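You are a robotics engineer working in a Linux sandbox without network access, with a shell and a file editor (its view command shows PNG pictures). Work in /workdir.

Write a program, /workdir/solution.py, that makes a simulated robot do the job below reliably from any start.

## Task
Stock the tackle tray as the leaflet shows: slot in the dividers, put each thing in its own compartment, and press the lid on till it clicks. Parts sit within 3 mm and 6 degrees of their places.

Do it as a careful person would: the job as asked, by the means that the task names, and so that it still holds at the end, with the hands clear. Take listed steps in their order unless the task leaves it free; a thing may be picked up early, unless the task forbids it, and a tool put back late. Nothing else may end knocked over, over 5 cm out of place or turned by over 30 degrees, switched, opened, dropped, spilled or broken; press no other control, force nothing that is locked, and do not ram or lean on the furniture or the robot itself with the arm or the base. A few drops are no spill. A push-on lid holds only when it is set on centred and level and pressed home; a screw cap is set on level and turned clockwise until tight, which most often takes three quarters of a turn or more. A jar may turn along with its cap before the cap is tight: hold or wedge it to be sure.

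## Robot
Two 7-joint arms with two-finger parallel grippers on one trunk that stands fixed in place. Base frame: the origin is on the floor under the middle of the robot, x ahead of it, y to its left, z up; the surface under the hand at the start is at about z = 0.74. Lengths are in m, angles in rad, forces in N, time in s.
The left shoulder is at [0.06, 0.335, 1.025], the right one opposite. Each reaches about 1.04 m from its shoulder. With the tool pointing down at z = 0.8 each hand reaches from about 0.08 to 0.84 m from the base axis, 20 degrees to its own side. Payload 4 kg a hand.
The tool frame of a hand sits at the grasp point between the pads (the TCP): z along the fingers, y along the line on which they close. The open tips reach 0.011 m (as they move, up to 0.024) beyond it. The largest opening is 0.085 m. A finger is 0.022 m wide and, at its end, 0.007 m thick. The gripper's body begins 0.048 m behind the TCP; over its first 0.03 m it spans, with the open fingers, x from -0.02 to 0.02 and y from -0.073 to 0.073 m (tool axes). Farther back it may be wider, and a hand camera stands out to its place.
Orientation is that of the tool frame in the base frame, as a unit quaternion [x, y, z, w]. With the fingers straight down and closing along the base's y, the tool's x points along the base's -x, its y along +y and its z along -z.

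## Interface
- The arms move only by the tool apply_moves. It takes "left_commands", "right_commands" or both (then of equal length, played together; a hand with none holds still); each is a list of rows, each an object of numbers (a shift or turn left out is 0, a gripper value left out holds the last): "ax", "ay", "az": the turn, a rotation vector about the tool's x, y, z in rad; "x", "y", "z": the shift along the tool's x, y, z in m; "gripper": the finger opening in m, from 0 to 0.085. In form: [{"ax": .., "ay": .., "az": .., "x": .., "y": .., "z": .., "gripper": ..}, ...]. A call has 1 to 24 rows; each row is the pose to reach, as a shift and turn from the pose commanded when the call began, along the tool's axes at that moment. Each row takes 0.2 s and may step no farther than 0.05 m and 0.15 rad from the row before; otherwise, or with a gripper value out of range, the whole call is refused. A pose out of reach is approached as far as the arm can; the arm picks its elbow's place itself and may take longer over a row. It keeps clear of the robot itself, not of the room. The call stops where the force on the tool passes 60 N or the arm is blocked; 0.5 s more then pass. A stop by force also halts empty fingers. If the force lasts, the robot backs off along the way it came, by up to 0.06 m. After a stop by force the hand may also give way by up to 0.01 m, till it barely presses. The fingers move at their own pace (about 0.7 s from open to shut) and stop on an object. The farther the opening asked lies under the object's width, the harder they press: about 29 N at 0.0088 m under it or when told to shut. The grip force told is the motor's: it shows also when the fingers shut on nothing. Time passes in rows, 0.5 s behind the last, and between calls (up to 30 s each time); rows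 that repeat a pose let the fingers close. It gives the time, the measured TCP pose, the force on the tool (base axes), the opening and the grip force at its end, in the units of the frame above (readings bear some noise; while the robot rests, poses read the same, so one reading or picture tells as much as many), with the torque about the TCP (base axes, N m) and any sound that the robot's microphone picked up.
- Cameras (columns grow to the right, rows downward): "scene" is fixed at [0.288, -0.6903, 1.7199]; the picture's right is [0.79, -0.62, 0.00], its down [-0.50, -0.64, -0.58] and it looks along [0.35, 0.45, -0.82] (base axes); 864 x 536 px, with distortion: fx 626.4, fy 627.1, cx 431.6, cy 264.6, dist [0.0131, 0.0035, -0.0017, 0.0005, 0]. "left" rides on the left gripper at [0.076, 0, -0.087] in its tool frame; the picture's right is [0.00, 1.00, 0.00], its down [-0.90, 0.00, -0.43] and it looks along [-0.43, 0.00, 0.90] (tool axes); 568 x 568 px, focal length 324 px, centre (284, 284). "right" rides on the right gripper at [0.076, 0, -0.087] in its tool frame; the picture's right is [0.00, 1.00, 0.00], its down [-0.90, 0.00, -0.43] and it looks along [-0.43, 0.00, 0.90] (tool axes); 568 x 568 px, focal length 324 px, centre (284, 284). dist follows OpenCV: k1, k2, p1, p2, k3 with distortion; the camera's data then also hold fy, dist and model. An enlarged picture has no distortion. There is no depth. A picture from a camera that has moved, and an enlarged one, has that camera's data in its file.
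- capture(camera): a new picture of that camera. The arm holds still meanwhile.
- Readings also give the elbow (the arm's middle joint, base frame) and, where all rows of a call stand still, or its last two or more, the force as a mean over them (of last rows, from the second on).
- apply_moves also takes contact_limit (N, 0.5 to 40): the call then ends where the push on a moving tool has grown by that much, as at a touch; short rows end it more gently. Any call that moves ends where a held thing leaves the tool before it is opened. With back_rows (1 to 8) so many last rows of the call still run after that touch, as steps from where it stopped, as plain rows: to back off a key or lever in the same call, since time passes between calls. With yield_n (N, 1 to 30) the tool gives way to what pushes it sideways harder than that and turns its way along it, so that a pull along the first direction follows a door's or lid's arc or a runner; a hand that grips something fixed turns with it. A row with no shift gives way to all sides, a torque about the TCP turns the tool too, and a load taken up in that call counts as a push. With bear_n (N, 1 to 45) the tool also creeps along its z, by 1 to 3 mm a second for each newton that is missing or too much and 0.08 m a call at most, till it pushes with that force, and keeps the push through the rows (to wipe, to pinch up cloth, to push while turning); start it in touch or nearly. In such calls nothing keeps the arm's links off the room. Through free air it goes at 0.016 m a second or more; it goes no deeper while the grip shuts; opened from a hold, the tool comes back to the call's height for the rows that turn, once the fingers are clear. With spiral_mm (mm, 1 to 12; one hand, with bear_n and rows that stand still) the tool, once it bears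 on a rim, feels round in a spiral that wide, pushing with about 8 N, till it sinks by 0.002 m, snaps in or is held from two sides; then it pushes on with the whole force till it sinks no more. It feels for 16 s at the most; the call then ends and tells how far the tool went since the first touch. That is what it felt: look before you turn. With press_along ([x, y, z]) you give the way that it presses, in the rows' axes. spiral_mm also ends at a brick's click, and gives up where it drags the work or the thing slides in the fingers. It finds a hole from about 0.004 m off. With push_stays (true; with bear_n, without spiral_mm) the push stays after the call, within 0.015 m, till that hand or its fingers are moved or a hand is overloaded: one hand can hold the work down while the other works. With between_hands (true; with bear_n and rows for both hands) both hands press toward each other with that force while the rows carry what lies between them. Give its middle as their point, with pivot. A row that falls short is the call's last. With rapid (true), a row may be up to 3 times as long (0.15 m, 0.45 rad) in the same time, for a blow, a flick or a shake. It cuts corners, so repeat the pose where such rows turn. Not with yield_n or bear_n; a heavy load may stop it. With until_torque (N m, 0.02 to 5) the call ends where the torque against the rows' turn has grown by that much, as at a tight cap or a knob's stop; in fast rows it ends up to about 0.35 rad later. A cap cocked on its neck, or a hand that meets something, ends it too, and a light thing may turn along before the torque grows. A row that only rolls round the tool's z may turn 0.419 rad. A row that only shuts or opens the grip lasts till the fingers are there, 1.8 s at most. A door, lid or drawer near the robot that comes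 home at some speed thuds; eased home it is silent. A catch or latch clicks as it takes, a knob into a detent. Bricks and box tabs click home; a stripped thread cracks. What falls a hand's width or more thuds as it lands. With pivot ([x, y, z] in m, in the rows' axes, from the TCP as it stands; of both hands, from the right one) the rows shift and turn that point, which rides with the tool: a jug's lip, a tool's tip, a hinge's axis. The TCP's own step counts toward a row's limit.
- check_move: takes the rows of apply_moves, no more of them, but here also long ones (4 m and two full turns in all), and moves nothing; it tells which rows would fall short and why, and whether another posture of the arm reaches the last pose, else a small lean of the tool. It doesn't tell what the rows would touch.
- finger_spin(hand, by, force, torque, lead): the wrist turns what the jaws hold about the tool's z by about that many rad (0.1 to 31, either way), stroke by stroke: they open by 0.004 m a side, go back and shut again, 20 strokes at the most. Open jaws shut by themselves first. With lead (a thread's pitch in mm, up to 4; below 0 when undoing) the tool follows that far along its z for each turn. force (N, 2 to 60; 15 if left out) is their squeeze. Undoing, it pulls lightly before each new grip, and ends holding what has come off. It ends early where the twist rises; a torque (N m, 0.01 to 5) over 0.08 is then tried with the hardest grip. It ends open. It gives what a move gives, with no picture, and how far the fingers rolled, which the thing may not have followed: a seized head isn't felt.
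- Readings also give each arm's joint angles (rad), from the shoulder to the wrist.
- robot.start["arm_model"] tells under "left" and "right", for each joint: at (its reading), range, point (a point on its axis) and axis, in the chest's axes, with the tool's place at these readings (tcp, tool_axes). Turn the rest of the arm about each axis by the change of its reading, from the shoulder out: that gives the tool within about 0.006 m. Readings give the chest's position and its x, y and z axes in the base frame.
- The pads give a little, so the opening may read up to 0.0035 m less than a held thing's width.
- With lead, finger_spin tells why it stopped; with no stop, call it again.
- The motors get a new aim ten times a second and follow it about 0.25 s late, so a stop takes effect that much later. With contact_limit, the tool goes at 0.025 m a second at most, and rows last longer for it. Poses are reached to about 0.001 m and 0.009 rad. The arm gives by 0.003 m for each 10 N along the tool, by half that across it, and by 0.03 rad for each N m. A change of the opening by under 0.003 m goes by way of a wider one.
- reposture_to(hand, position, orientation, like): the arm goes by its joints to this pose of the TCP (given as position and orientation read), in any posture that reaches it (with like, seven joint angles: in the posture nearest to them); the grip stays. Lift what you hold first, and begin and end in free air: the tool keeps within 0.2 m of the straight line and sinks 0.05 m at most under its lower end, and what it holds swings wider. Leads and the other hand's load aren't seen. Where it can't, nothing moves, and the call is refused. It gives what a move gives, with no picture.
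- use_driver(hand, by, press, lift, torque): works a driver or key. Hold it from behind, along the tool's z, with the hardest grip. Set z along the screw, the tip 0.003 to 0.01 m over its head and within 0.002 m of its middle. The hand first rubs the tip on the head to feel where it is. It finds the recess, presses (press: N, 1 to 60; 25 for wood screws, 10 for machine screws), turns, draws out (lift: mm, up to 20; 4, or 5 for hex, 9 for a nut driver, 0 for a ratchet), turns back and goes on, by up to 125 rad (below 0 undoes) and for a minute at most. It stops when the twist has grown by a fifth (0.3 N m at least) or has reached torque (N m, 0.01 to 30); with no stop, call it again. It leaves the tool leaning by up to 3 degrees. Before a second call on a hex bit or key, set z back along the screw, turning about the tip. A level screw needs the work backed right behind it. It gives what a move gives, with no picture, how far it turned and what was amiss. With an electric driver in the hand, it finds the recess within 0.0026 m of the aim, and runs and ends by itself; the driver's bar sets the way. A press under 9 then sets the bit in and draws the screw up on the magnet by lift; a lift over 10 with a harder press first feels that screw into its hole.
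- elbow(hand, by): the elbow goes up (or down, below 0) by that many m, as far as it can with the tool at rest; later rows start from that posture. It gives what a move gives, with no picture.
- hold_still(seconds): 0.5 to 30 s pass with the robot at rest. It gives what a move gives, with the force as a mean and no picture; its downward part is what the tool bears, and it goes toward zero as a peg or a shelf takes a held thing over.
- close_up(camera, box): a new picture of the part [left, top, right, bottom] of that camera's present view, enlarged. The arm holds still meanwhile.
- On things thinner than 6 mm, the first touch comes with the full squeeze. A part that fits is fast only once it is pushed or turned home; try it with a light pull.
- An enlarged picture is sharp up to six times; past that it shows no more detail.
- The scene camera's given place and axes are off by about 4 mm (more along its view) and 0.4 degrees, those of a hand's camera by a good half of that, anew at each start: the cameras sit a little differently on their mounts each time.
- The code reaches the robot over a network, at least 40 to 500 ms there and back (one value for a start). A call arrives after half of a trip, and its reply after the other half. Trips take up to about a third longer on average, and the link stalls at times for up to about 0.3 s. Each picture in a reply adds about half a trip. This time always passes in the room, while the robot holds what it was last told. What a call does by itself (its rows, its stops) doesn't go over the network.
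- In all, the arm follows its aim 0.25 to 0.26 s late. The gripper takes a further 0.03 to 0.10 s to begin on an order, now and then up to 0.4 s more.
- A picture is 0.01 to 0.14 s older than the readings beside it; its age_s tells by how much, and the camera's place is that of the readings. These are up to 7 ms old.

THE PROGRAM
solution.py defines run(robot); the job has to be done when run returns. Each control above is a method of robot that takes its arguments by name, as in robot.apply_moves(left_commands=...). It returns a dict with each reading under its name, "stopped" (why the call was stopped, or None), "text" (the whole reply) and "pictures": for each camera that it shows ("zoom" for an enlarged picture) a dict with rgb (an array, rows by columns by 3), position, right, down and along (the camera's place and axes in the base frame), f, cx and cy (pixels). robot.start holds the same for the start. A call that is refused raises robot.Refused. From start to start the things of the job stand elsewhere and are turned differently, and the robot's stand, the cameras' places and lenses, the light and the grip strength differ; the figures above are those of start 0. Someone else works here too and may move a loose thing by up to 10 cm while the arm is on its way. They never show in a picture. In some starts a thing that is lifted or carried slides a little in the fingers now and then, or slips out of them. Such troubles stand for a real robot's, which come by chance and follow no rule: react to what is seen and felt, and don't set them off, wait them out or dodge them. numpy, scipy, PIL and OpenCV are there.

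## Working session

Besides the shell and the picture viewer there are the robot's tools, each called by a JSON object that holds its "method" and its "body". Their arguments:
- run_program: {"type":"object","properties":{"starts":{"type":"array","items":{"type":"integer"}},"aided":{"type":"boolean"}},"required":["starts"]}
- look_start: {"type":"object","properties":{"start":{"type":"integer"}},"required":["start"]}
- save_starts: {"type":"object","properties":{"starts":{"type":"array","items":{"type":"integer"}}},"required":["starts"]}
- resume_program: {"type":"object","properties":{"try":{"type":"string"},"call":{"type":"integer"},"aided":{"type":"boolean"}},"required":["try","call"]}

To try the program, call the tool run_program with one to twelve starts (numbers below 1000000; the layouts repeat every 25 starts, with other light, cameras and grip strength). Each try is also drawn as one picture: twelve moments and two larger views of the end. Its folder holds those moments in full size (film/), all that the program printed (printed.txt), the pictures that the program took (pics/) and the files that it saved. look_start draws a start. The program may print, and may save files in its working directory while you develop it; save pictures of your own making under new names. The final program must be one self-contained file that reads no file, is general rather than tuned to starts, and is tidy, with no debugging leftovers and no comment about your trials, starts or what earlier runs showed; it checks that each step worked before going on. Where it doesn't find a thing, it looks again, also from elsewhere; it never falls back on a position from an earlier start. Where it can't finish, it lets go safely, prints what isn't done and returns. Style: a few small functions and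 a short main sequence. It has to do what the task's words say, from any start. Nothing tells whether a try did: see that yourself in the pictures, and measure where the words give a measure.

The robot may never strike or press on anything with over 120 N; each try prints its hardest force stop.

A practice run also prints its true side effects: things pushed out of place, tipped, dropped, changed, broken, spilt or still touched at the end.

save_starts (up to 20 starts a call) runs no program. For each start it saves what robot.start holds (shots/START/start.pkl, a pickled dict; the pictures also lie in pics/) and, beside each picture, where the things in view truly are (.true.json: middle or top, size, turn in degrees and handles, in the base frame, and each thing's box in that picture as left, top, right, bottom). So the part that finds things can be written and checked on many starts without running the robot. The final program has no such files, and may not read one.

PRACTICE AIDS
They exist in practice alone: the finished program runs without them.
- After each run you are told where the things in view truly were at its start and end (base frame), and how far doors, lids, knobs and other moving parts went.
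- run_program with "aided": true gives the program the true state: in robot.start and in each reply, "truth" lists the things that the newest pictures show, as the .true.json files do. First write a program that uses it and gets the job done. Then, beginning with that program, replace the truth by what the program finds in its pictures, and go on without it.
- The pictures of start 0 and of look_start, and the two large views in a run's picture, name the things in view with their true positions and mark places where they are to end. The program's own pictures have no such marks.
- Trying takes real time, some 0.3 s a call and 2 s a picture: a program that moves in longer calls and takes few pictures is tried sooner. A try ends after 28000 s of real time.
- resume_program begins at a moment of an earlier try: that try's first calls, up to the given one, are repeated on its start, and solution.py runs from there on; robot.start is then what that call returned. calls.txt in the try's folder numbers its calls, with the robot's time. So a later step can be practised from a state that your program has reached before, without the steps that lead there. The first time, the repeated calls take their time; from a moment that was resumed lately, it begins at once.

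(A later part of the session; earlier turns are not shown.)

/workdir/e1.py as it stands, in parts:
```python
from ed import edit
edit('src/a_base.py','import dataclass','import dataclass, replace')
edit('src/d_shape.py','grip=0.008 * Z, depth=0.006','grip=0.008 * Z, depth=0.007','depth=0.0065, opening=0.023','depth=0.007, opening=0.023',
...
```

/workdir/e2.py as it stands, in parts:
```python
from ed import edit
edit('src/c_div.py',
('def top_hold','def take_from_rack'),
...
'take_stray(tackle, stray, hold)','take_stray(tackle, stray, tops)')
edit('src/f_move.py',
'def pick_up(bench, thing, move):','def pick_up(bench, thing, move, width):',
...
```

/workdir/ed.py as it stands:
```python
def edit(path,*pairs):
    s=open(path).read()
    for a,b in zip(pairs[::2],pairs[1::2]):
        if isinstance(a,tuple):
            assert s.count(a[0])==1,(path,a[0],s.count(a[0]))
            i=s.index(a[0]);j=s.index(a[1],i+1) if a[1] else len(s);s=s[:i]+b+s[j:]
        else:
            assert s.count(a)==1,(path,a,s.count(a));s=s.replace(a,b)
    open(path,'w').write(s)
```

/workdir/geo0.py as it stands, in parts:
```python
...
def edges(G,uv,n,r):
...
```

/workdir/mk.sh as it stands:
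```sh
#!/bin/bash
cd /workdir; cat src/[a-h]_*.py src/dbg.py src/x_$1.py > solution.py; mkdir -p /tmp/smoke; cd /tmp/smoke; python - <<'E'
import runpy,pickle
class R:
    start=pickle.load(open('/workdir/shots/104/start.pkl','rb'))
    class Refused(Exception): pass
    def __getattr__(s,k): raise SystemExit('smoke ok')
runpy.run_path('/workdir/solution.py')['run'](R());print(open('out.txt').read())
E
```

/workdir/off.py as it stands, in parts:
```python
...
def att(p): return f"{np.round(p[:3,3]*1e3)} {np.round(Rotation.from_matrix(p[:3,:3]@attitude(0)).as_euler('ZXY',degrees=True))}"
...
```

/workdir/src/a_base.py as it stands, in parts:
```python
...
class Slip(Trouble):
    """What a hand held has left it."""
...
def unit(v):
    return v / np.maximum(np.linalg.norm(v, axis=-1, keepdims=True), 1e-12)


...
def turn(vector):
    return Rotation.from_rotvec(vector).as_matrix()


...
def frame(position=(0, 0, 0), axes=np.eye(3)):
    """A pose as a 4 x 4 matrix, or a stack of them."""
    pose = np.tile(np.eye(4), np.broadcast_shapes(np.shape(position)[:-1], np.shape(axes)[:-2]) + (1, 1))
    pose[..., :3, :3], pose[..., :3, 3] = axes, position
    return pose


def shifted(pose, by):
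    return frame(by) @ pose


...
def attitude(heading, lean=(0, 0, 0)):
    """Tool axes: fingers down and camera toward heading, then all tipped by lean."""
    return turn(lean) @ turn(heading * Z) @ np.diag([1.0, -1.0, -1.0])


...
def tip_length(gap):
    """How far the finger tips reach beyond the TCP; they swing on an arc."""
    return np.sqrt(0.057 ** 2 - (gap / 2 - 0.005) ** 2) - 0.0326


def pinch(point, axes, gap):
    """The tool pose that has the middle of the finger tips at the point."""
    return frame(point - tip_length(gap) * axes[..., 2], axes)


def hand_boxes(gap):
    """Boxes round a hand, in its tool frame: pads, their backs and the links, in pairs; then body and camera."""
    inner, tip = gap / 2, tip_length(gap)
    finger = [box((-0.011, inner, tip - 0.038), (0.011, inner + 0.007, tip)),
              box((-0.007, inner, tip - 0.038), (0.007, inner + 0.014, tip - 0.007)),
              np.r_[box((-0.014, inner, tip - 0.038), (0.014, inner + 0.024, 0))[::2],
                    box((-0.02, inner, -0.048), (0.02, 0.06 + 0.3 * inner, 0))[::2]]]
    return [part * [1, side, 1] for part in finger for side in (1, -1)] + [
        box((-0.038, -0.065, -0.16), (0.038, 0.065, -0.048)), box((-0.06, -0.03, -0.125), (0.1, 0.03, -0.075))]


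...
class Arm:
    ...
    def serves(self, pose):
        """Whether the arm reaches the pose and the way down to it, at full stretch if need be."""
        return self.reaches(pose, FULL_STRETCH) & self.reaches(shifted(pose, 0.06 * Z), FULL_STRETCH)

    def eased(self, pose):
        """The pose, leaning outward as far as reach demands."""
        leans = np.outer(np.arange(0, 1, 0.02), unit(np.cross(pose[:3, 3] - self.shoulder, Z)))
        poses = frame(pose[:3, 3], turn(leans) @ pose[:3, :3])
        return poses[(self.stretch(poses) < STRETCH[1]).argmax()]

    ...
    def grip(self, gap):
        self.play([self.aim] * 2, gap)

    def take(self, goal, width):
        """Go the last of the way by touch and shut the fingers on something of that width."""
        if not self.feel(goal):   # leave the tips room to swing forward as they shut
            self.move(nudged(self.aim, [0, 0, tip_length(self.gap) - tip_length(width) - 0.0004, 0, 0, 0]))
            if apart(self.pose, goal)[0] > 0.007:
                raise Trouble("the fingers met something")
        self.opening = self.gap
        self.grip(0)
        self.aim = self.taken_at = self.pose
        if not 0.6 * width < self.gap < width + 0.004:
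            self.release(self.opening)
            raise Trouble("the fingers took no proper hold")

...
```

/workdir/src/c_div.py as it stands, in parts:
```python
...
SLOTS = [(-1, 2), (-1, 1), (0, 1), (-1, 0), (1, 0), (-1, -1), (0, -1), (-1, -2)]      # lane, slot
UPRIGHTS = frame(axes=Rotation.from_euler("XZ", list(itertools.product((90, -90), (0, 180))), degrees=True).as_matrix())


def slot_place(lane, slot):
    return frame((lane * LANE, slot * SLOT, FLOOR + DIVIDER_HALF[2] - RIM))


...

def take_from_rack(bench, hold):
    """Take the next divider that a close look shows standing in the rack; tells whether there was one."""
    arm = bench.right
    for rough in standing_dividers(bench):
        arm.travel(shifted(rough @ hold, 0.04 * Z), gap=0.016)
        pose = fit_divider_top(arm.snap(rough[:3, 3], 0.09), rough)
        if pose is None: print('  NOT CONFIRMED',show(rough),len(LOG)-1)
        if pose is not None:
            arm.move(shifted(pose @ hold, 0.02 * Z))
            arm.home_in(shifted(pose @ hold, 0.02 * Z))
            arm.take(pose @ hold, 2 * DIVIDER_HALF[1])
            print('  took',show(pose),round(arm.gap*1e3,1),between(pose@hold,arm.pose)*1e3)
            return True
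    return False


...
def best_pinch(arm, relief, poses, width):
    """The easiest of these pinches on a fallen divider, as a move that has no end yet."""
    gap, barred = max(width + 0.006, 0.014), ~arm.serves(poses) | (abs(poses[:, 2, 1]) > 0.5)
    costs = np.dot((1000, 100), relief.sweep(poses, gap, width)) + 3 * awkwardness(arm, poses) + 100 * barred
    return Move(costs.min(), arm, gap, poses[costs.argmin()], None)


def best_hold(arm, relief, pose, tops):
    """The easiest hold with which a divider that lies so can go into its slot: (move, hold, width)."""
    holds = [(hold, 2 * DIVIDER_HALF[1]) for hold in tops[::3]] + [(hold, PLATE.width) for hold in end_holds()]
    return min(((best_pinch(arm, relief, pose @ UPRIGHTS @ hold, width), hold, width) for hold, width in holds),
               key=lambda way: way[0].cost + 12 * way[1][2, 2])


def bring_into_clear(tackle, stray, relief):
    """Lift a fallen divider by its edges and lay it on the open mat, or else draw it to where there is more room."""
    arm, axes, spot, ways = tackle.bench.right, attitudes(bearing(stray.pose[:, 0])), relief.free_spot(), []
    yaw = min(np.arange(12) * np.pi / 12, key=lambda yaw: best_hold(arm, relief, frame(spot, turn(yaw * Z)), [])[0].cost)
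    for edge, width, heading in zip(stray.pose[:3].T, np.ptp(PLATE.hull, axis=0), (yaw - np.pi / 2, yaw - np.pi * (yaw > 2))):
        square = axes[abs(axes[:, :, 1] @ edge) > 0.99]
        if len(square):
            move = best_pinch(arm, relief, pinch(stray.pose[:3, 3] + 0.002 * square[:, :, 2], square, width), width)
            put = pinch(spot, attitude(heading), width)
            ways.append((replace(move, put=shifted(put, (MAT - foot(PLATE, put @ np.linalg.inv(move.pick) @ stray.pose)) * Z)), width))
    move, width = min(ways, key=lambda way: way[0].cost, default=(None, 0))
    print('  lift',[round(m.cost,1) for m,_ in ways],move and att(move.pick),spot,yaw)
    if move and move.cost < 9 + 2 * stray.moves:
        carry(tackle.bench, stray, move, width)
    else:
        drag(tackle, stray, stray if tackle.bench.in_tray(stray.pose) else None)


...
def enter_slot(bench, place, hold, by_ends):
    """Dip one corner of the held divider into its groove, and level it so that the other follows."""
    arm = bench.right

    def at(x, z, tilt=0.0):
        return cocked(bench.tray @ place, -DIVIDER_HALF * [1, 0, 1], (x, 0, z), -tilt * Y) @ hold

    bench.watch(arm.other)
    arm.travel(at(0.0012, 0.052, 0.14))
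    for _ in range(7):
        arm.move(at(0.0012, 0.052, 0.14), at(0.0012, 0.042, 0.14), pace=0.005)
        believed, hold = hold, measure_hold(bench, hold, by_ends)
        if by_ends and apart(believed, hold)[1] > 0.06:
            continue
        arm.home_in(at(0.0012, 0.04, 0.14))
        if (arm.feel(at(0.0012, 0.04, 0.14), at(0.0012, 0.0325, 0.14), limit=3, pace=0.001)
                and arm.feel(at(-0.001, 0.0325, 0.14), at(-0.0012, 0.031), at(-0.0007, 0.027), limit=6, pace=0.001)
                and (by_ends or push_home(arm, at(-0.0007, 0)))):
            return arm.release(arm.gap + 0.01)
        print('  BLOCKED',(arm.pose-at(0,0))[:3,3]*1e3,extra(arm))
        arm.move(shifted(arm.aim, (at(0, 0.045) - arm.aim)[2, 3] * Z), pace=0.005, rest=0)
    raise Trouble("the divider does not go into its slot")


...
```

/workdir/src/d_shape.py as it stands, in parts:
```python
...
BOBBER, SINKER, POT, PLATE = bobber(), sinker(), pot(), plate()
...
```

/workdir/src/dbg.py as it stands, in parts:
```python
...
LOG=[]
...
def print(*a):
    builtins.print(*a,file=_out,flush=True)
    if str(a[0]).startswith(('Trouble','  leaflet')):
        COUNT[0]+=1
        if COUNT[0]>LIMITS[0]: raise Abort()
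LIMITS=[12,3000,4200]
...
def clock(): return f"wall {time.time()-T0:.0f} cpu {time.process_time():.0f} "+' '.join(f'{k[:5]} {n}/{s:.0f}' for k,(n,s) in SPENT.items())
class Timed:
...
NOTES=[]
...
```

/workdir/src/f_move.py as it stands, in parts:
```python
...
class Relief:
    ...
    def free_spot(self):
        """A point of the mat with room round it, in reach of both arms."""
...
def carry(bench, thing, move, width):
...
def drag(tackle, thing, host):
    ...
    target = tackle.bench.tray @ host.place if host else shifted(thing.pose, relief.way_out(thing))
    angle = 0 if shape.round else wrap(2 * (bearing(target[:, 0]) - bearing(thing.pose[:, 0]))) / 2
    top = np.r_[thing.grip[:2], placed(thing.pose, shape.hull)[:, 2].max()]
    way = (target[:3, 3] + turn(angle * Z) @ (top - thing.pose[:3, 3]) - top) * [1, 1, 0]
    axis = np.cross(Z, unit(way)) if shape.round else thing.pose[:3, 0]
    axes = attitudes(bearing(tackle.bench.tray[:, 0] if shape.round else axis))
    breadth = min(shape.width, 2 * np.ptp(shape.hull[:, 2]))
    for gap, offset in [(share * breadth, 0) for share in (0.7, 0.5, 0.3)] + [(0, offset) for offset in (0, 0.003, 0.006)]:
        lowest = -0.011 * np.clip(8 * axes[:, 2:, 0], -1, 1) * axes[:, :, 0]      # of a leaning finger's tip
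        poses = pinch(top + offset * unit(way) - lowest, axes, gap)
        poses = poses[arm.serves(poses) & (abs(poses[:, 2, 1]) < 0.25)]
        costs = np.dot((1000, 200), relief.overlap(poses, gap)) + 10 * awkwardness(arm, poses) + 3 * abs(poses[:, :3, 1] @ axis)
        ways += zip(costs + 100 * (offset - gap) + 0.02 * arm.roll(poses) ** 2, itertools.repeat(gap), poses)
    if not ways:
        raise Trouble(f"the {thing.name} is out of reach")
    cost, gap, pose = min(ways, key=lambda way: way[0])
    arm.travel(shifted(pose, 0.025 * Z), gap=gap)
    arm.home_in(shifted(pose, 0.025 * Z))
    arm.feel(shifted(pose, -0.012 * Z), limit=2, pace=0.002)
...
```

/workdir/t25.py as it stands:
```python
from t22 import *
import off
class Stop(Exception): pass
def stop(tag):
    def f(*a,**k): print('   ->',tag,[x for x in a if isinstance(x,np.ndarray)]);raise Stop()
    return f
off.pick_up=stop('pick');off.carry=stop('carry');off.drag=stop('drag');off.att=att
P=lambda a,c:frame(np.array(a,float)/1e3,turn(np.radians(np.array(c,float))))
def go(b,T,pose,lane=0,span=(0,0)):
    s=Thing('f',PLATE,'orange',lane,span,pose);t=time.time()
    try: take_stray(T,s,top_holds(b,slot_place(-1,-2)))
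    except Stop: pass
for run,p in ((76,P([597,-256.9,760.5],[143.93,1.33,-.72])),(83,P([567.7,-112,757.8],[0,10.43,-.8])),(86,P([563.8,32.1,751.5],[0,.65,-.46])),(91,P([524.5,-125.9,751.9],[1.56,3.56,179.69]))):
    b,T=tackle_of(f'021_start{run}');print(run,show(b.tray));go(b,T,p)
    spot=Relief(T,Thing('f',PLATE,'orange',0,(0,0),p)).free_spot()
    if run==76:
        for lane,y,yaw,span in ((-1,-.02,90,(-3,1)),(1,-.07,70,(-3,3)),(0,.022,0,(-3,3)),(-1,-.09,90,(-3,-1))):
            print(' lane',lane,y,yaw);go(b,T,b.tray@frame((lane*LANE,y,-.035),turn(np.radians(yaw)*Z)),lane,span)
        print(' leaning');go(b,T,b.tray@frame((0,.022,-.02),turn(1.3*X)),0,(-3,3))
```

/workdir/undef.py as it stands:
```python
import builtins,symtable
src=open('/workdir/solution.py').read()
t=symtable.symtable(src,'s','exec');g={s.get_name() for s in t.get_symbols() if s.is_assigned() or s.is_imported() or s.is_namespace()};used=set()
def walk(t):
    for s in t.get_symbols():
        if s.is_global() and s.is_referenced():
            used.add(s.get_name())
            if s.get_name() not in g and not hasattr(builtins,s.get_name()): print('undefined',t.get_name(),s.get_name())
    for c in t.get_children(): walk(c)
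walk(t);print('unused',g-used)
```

```bash
cd /workdir && cat runs/033_start119/out.txt | cut -c1-250
```

```text
[ 632. -208.  754.] 73.0
  slid [ 0.2 -0.2 -0.4] [-0.1  0.4  2.1] []
[ 633. -209.  754.] 78.0
  slid [-0.1 -0.2 -0.1] [-0.4  0.3  3.4] []
20 [ 633. -209.  754.] 78 754.48 0.0651 [ 0.3 -0.9 -0.5] [ 0.33 -0.07 -0.94]
   shut 0.0 755.27 [-1.5 -1.4  8.2] 23.0
[ 643. -197.  754.] 90.0
  slid [ 1.6 -0.7  0.2] [ 0.9 -0.7  3.4] []
  slid [-0.3  0.4 -0.1] [ 0.5 -1.   3.3] []
[ 634. -197.  754.] 90.0
28 [ 634. -197.  754.] 90 754.17 0.0652 [ 0.2 -0.1  0.6] [ 0.47  0.   -0.88]
   shut 0.0564 754.65 [0.  0.4 0.8] 32.7
   up 0.0564 32.7 [ 635. -197.  762.]
[ 634. -198.  754.] 90.0
34 [ 634. -198.  754.] 90 754.32 0.0653 [ 0.6 -0.1  0.2] [ 0.56  0.   -0.83]
   shut 0.0565 754.47 [1.1 0.3 4. ] 33.4
   up 0.0565 32.5 [ 635. -199.  761.]
[ 635. -199.  754.] 90.0
39 [ 635. -199.  754.] 90 758.84 0.0652 [ 1.5 -0.3  1.3] [ 0.63  0.   -0.78]
[ 631. -200.  754.] 89.0
  slid [ 1.3  0.9 -0.1] [-0.6 -0.8  4.5] []
  slid [-1.2 -0.4 -0.1] [ 0.5 -0.4  2.9] []
  slid [-0.5 -0.9 -0.2] [-0.4  0.5  3.3] []
  slid [ 0.8  0.3 -0.3] [-0.4 -0.6  2.8] []
[ 636. -199.  754.] 90.0
34 [ 636. -199.  754.] 90 754.19 0.0654 [ 0.  -0.1 -0.1] [ 0.56  0.   -0.83]
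   shut 0.0566 754.46 [0.1 0.2 0.2] 32.3
   up 0.0566 32.5 [ 635. -199.  763.]
[ 636. -199.  754.] 90.0
28 [ 636. -199.  754.] 90 754.19 0.0653 [-0.2  0.8  0.2] [ 0.47  0.   -0.88]
   shut 0.0564 754.59 [0.7 0.5 2.7] 32.8
   up 0.0564 32.6 [ 636. -199.  762.]
```

```bash
cd /workdir && python - <<'E'
from ed import edit
edit('src/c_div.py',('UPRIGHTS = ','def slot_place'),'''FLIPS = frame(axes=turn(np.pi * np.eye(4, 3)))                                         # turns that leave one as it is
UPRIGHTS = FLIPS @ frame(axes=turn(np.pi / 2 * X))


''',
'def take_from_rack','''def edge_holds(heading, width):
    """The tool's poses in a lying divider's frame that pinch two edges. Only the corners of leaning pads reach so low."""
    axes = Rotation.from_euler("ZY", list(itertools.product((0, -0.12, 0.12), (0.5, 0.6, 0.9, 1.2)))).as_matrix() @ attitude(0)
    corners = np.outer(sorted(np.linspace(-0.011, 0.011, 9), key=abs), X) - 0.002 * Z
    return frame(axes=turn(heading * Z)) @ pinch(corners[:, None] - 0.011 * axes[:, :, 0], axes, width).reshape(-1, 4, 4)


def take_from_rack''',
('    arm, axes, spot, ways = tackle','        carry(tackle.bench, stray'),'''    arm, (length, height, _) = tackle.bench.right, np.ptp(PLATE.hull, axis=0)
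    move, width = min(((best_pinch(arm, relief, np.concatenate(stray.pose @ FLIPS[:, None] @ edge_holds(heading, width)), width), width)
                       for heading, width in ((0, height), (np.pi / 2, length))), key=lambda way: way[0].cost)
    print('  lift',round(move.cost,1),width,att(move.pick))
    if move.cost < 10 + 2 * stray.moves:
        beds = frame(relief.free_spot() + 0.002 * Z, turn(np.outer(np.arange(12) * np.pi / 12, Z)))
        puts = [best_pinch(arm, relief, bed @ FLIPS @ np.linalg.inv(stray.pose) @ move.pick, width) for bed in beds]
        move.put = puts[np.argmin([put.cost + best_hold(arm, relief, bed, [])[0].cost for put, bed in zip(puts, beds)])].pick
        print('  put',att(move.put))
''',
'for _ in range(7):','for _ in range(5):')
edit('src/a_base.py',' - tip_length(width) - 0.0004,',' - tip_length(width),')
E
sed -i 's/(-1,-.09,90,(-3,-1))/(-1,-.09,90,(-3,-1)),(-.95,-.027,73,(-3,3)),(0,-.04,80,(-3,3))/; s/),lane,span)/),round(lane),span)/' t25.py; sed -n '/^def bring_into_clear/,/^def take_stray/p' src/c_div.py; time python t25.py
```

```text
def bring_into_clear(tackle, stray, relief):
    """Lift a fallen divider by its edges and lay it on the open mat, or else draw it to where there is more room."""
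    arm, (length, height, _) = tackle.bench.right, np.ptp(PLATE.hull, axis=0)
    move, width = min(((best_pinch(arm, relief, np.concatenate(stray.pose @ FLIPS[:, None] @ edge_holds(heading, width)), width), width)
                       for heading, width in ((0, height), (np.pi / 2, length))), key=lambda way: way[0].cost)
    print('  lift',round(move.cost,1),width,att(move.pick))
    if move.cost < 10 + 2 * stray.moves:
        beds = frame(relief.free_spot() + 0.002 * Z, turn(np.outer(np.arange(12) * np.pi / 12, Z)))
        puts = [best_pinch(arm, relief, bed @ FLIPS @ np.linalg.inv(stray.pose) @ move.pick, width) for bed in beds]
        move.put = puts[np.argmin([put.cost + best_hold(arm, relief, bed, [])[0].cost for put, bed in zip(puts, beds)])].pick
        print('  put',att(move.put))
        carry(tackle.bench, stray, move, width)
    else:
        drag(tackle, stray, stray if tackle.bench.in_tray(stray.pose) else None)


def take_stray(tackle, stray, tops):
76 [ 735.2 -178.7  790. ] [0.  0.  0.5]
  fallen 20.7 0.0573 [ 597. -263.  786.] [-89.  -1.  14.]
  lift 3.3 0.0573 [ 596. -268.  787.] [-95.   3.  33.]
  put [575.  65. 767.] [143.   0.  69.]
   -> carry []
 lane -1 -0.02 90
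  fallen 119.3 0.0573 [ 661. -199.  773.] [-180.   -0.   34.]
  lift 32.8 0.0573 [ 658. -198.  774.] [174.   0.  52.]
   -> drag []
 lane 1 -0.07 70
  fallen 34.4 0.0573 [ 782. -243.  773.] [160.  -0.  38.]
  lift 25.7 0.0573 [ 789. -246.  775.] [160.   0.  29.]
   -> drag []
 lane 0 0.022 0
  fallen 47.3 0.0573 [ 735. -175.  772.] [-90.   0.  46.]
  lift 22.4 0.034 [ 724. -155.  776.] [174.   0.  52.]
   -> drag []
 lane -1 -0.09 90
  fallen 137.1 0.0573 [ 658. -269.  773.] [-180.   -0.   42.]
  lift 35.3 0.034 [ 675. -260.  779.] [-90.   0.  29.]
   -> drag []
 lane -0.95 -0.027 73
  fallen 29.1 0.0573 [ 665. -202.  773.] [163.   0.  34.]
  lift 11.6 0.0573 [ 670. -204.  775.] [163.   0.  29.]
   -> drag []
 lane 0 -0.04 80
  fallen 128.2 0.0573 [ 722. -216.  773.] [170.  -0.  34.]
  lift 10.5 0.0573 [ 736. -219.  775.] [164.   0.  29.]
   -> drag []
 leaning
  fallen 1.2 0.002 [ 733. -149.  796.] [  0. -16.  -5.]
   -> pick []
83 [ 689.4 -125.8  790. ] [0. 0. 0.]
  fallen 51.6 0.0573 [ 571. -130.  775.] [-91. -10.  46.]
  lift 1.2 0.034 [ 560. -112.  783.] [172.   1.  18.]
  put [610.  48. 776.] [-112.    0.   29.]
   -> carry []
86 [ 688.6 -123.9  790. ] [ 0.   0.  -0.3]
  fallen 34.5 0.0573 [564.  19. 770.] [-90.  -1.  34.]
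  lift 4.2 0.034 [552.  32. 775.] [180.   0.  28.]
  put [481.  54. 776.] [105.   0.  29.]
   -> carry []
91 [ 686.9 -282.2  790. ] [0.  0.  0.4]
  fallen 20.9 0.0573 [ 525. -143.  770.] [-90.  -1.  44.]
  lift 9.6 0.0573 [ 525. -137.  773.] [97.  1. 31.]
  put [580. -12. 772.] [97.  0. 29.]
   -> carry []
real	0m10.580s
user	0m9.894s
sys	0m1.107s
```

```bash
cd /workdir && python - <<'E'
from ed import edit
edit('src/c_div.py',('    axes = Rotation.from_euler("ZY"','def take_from_rack'),'''    angles = itertools.product((0, -0.12, 0.12), np.outer((-1, 1), (0.5, 0.6, 0.9, 1.2)).flat)
    axes = Rotation.from_euler("ZY", list(angles)).as_matrix() @ attitude(0)
    corners = np.outer(sorted(np.linspace(-0.011, 0.011, 9), key=abs), X) - 0.002 * Z
    return frame(axes=turn(heading * Z)) @ np.concatenate(pinch(corners[:, None] - low_corner(axes), axes, width))


''')
edit('src/a_base.py','def hand_boxes','''def low_corner(axes):
    """From the middle of a finger's tip to its lowest point."""
    return -0.011 * np.clip(8 * axes[..., 2:, 0], -1, 1) * axes[..., 0]


def hand_boxes''')
edit('src/f_move.py',('        lowest = -0.011','        poses = poses[arm.serves(poses) & (abs'),'''        poses = pinch(top + offset * unit(way) - low_corner(axes), axes, gap)
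''')
E
time python t25.py | grep -v fallen
```

```text
76 [ 735.2 -178.7  790. ] [0.  0.  0.5]
  lift 3.3 0.0573 [ 596. -268.  787.] [ 85.  -3. -33.]
  put [572.  59. 767.] [-22.   0. -69.]
   -> carry []
 lane -1 -0.02 90
  lift 4.6 0.0573 [ 672. -199.  775.] [  0.   0. -29.]
  put [595.  49. 772.] [ 75.   0. -29.]
   -> carry []
 lane 1 -0.07 70
  lift 10.5 0.0573 [ 794. -247.  775.] [-13.   0. -29.]
   -> drag []
 lane 0 0.022 0
  lift 4.6 0.034 [ 731. -157.  779.] [  0.   0. -29.]
  put [591.  52. 776.] [-15.   0. -29.]
   -> carry []
 lane -1 -0.09 90
  lift 33.3 0.0573 [ 676. -269.  775.] [  0.   0. -29.]
   -> drag []
 lane -0.95 -0.027 73
  lift 10.5 0.0573 [ 673. -205.  775.] [-10.   0. -29.]
   -> drag []
 lane 0 -0.04 80
  lift 6.4 0.0573 [ 736. -219.  775.] [ -3.   0. -29.]
  put [595.  52. 772.] [ 82.   0. -29.]
   -> carry []
 leaning
   -> pick []
83 [ 689.4 -125.8  790. ] [0. 0. 0.]
  lift 1.1 0.034 [ 560. -112.  783.] [ -1.  -0. -18.]
  put [610.  48. 776.] [ 75.   0. -29.]
   -> carry []
86 [ 688.6 -123.9  790. ] [ 0.   0.  -0.3]
  lift 4.2 0.034 [552.  32. 775.] [180.   0.  28.]
  put [481.  54. 776.] [105.   0.  29.]
   -> carry []
91 [ 686.9 -282.2  790. ] [0.  0.  0.4]
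  lift 9.6 0.0573 [ 525. -137.  773.] [97.  1. 31.]
  put [580. -12. 772.] [97.  0. 29.]
   -> carry []
real	0m10.583s
user	0m10.399s
sys	0m0.728s
```

```bash
cd /workdir && sed -i 's/if move.cost < 10 + 2 \* stray.moves/if move.cost < 11 + 2 * stray.moves/' src/c_div.py && cat > src/x_mix.py <<'E'
LIMITS[:]=[16,3200,4500]
_run=run
_e=enter_slot;DROP=[0,0]
def enter_slot(bench,place,hold,by_ends):
    DROP[0]+=1;r=bench.right
    if DROP[0]==DROP[1]:
        d=((bench.tray@place)-r.aim)[:3,3];d[1]-=rng.uniform(.01,.1);d[0]-=rng.choice([0,0,.01,.02]);d[2]=.07
        print('  DROP',DROP[0],d*1e3)
        r.move(shifted(r.aim,.06*Z),r.eased(shifted(r.aim,d)),rest=0);r.taken_at=None;r.grip(.03);raise Slip('let fall')
    _e(bench,place,hold,by_ends)
def run(robot):
  global rng
  rng=np.random.default_rng(int(abs(robot.start['pictures']['scene']['position'][0])*1e6));DROP[1]=rng.integers(1,9)*(rng.random()<.5)
  try: _run(Timed(robot))
  except Abort: print('ABORT')
  except Exception:
    import traceback;print(traceback.format_exc())
  finally: print('END',clock());pickle.dump((LOG,NOTES),open('log.pkl','wb'))
E
./mk.sh mix && python undef.py; du -sh runs; df -h . | tail -1; mkdir -p bak/034 && cp src/*.py bak/034
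```

```text
7.6G	runs
/dev/vda        252G  9.3G   72G  12% /
smoke ok
```

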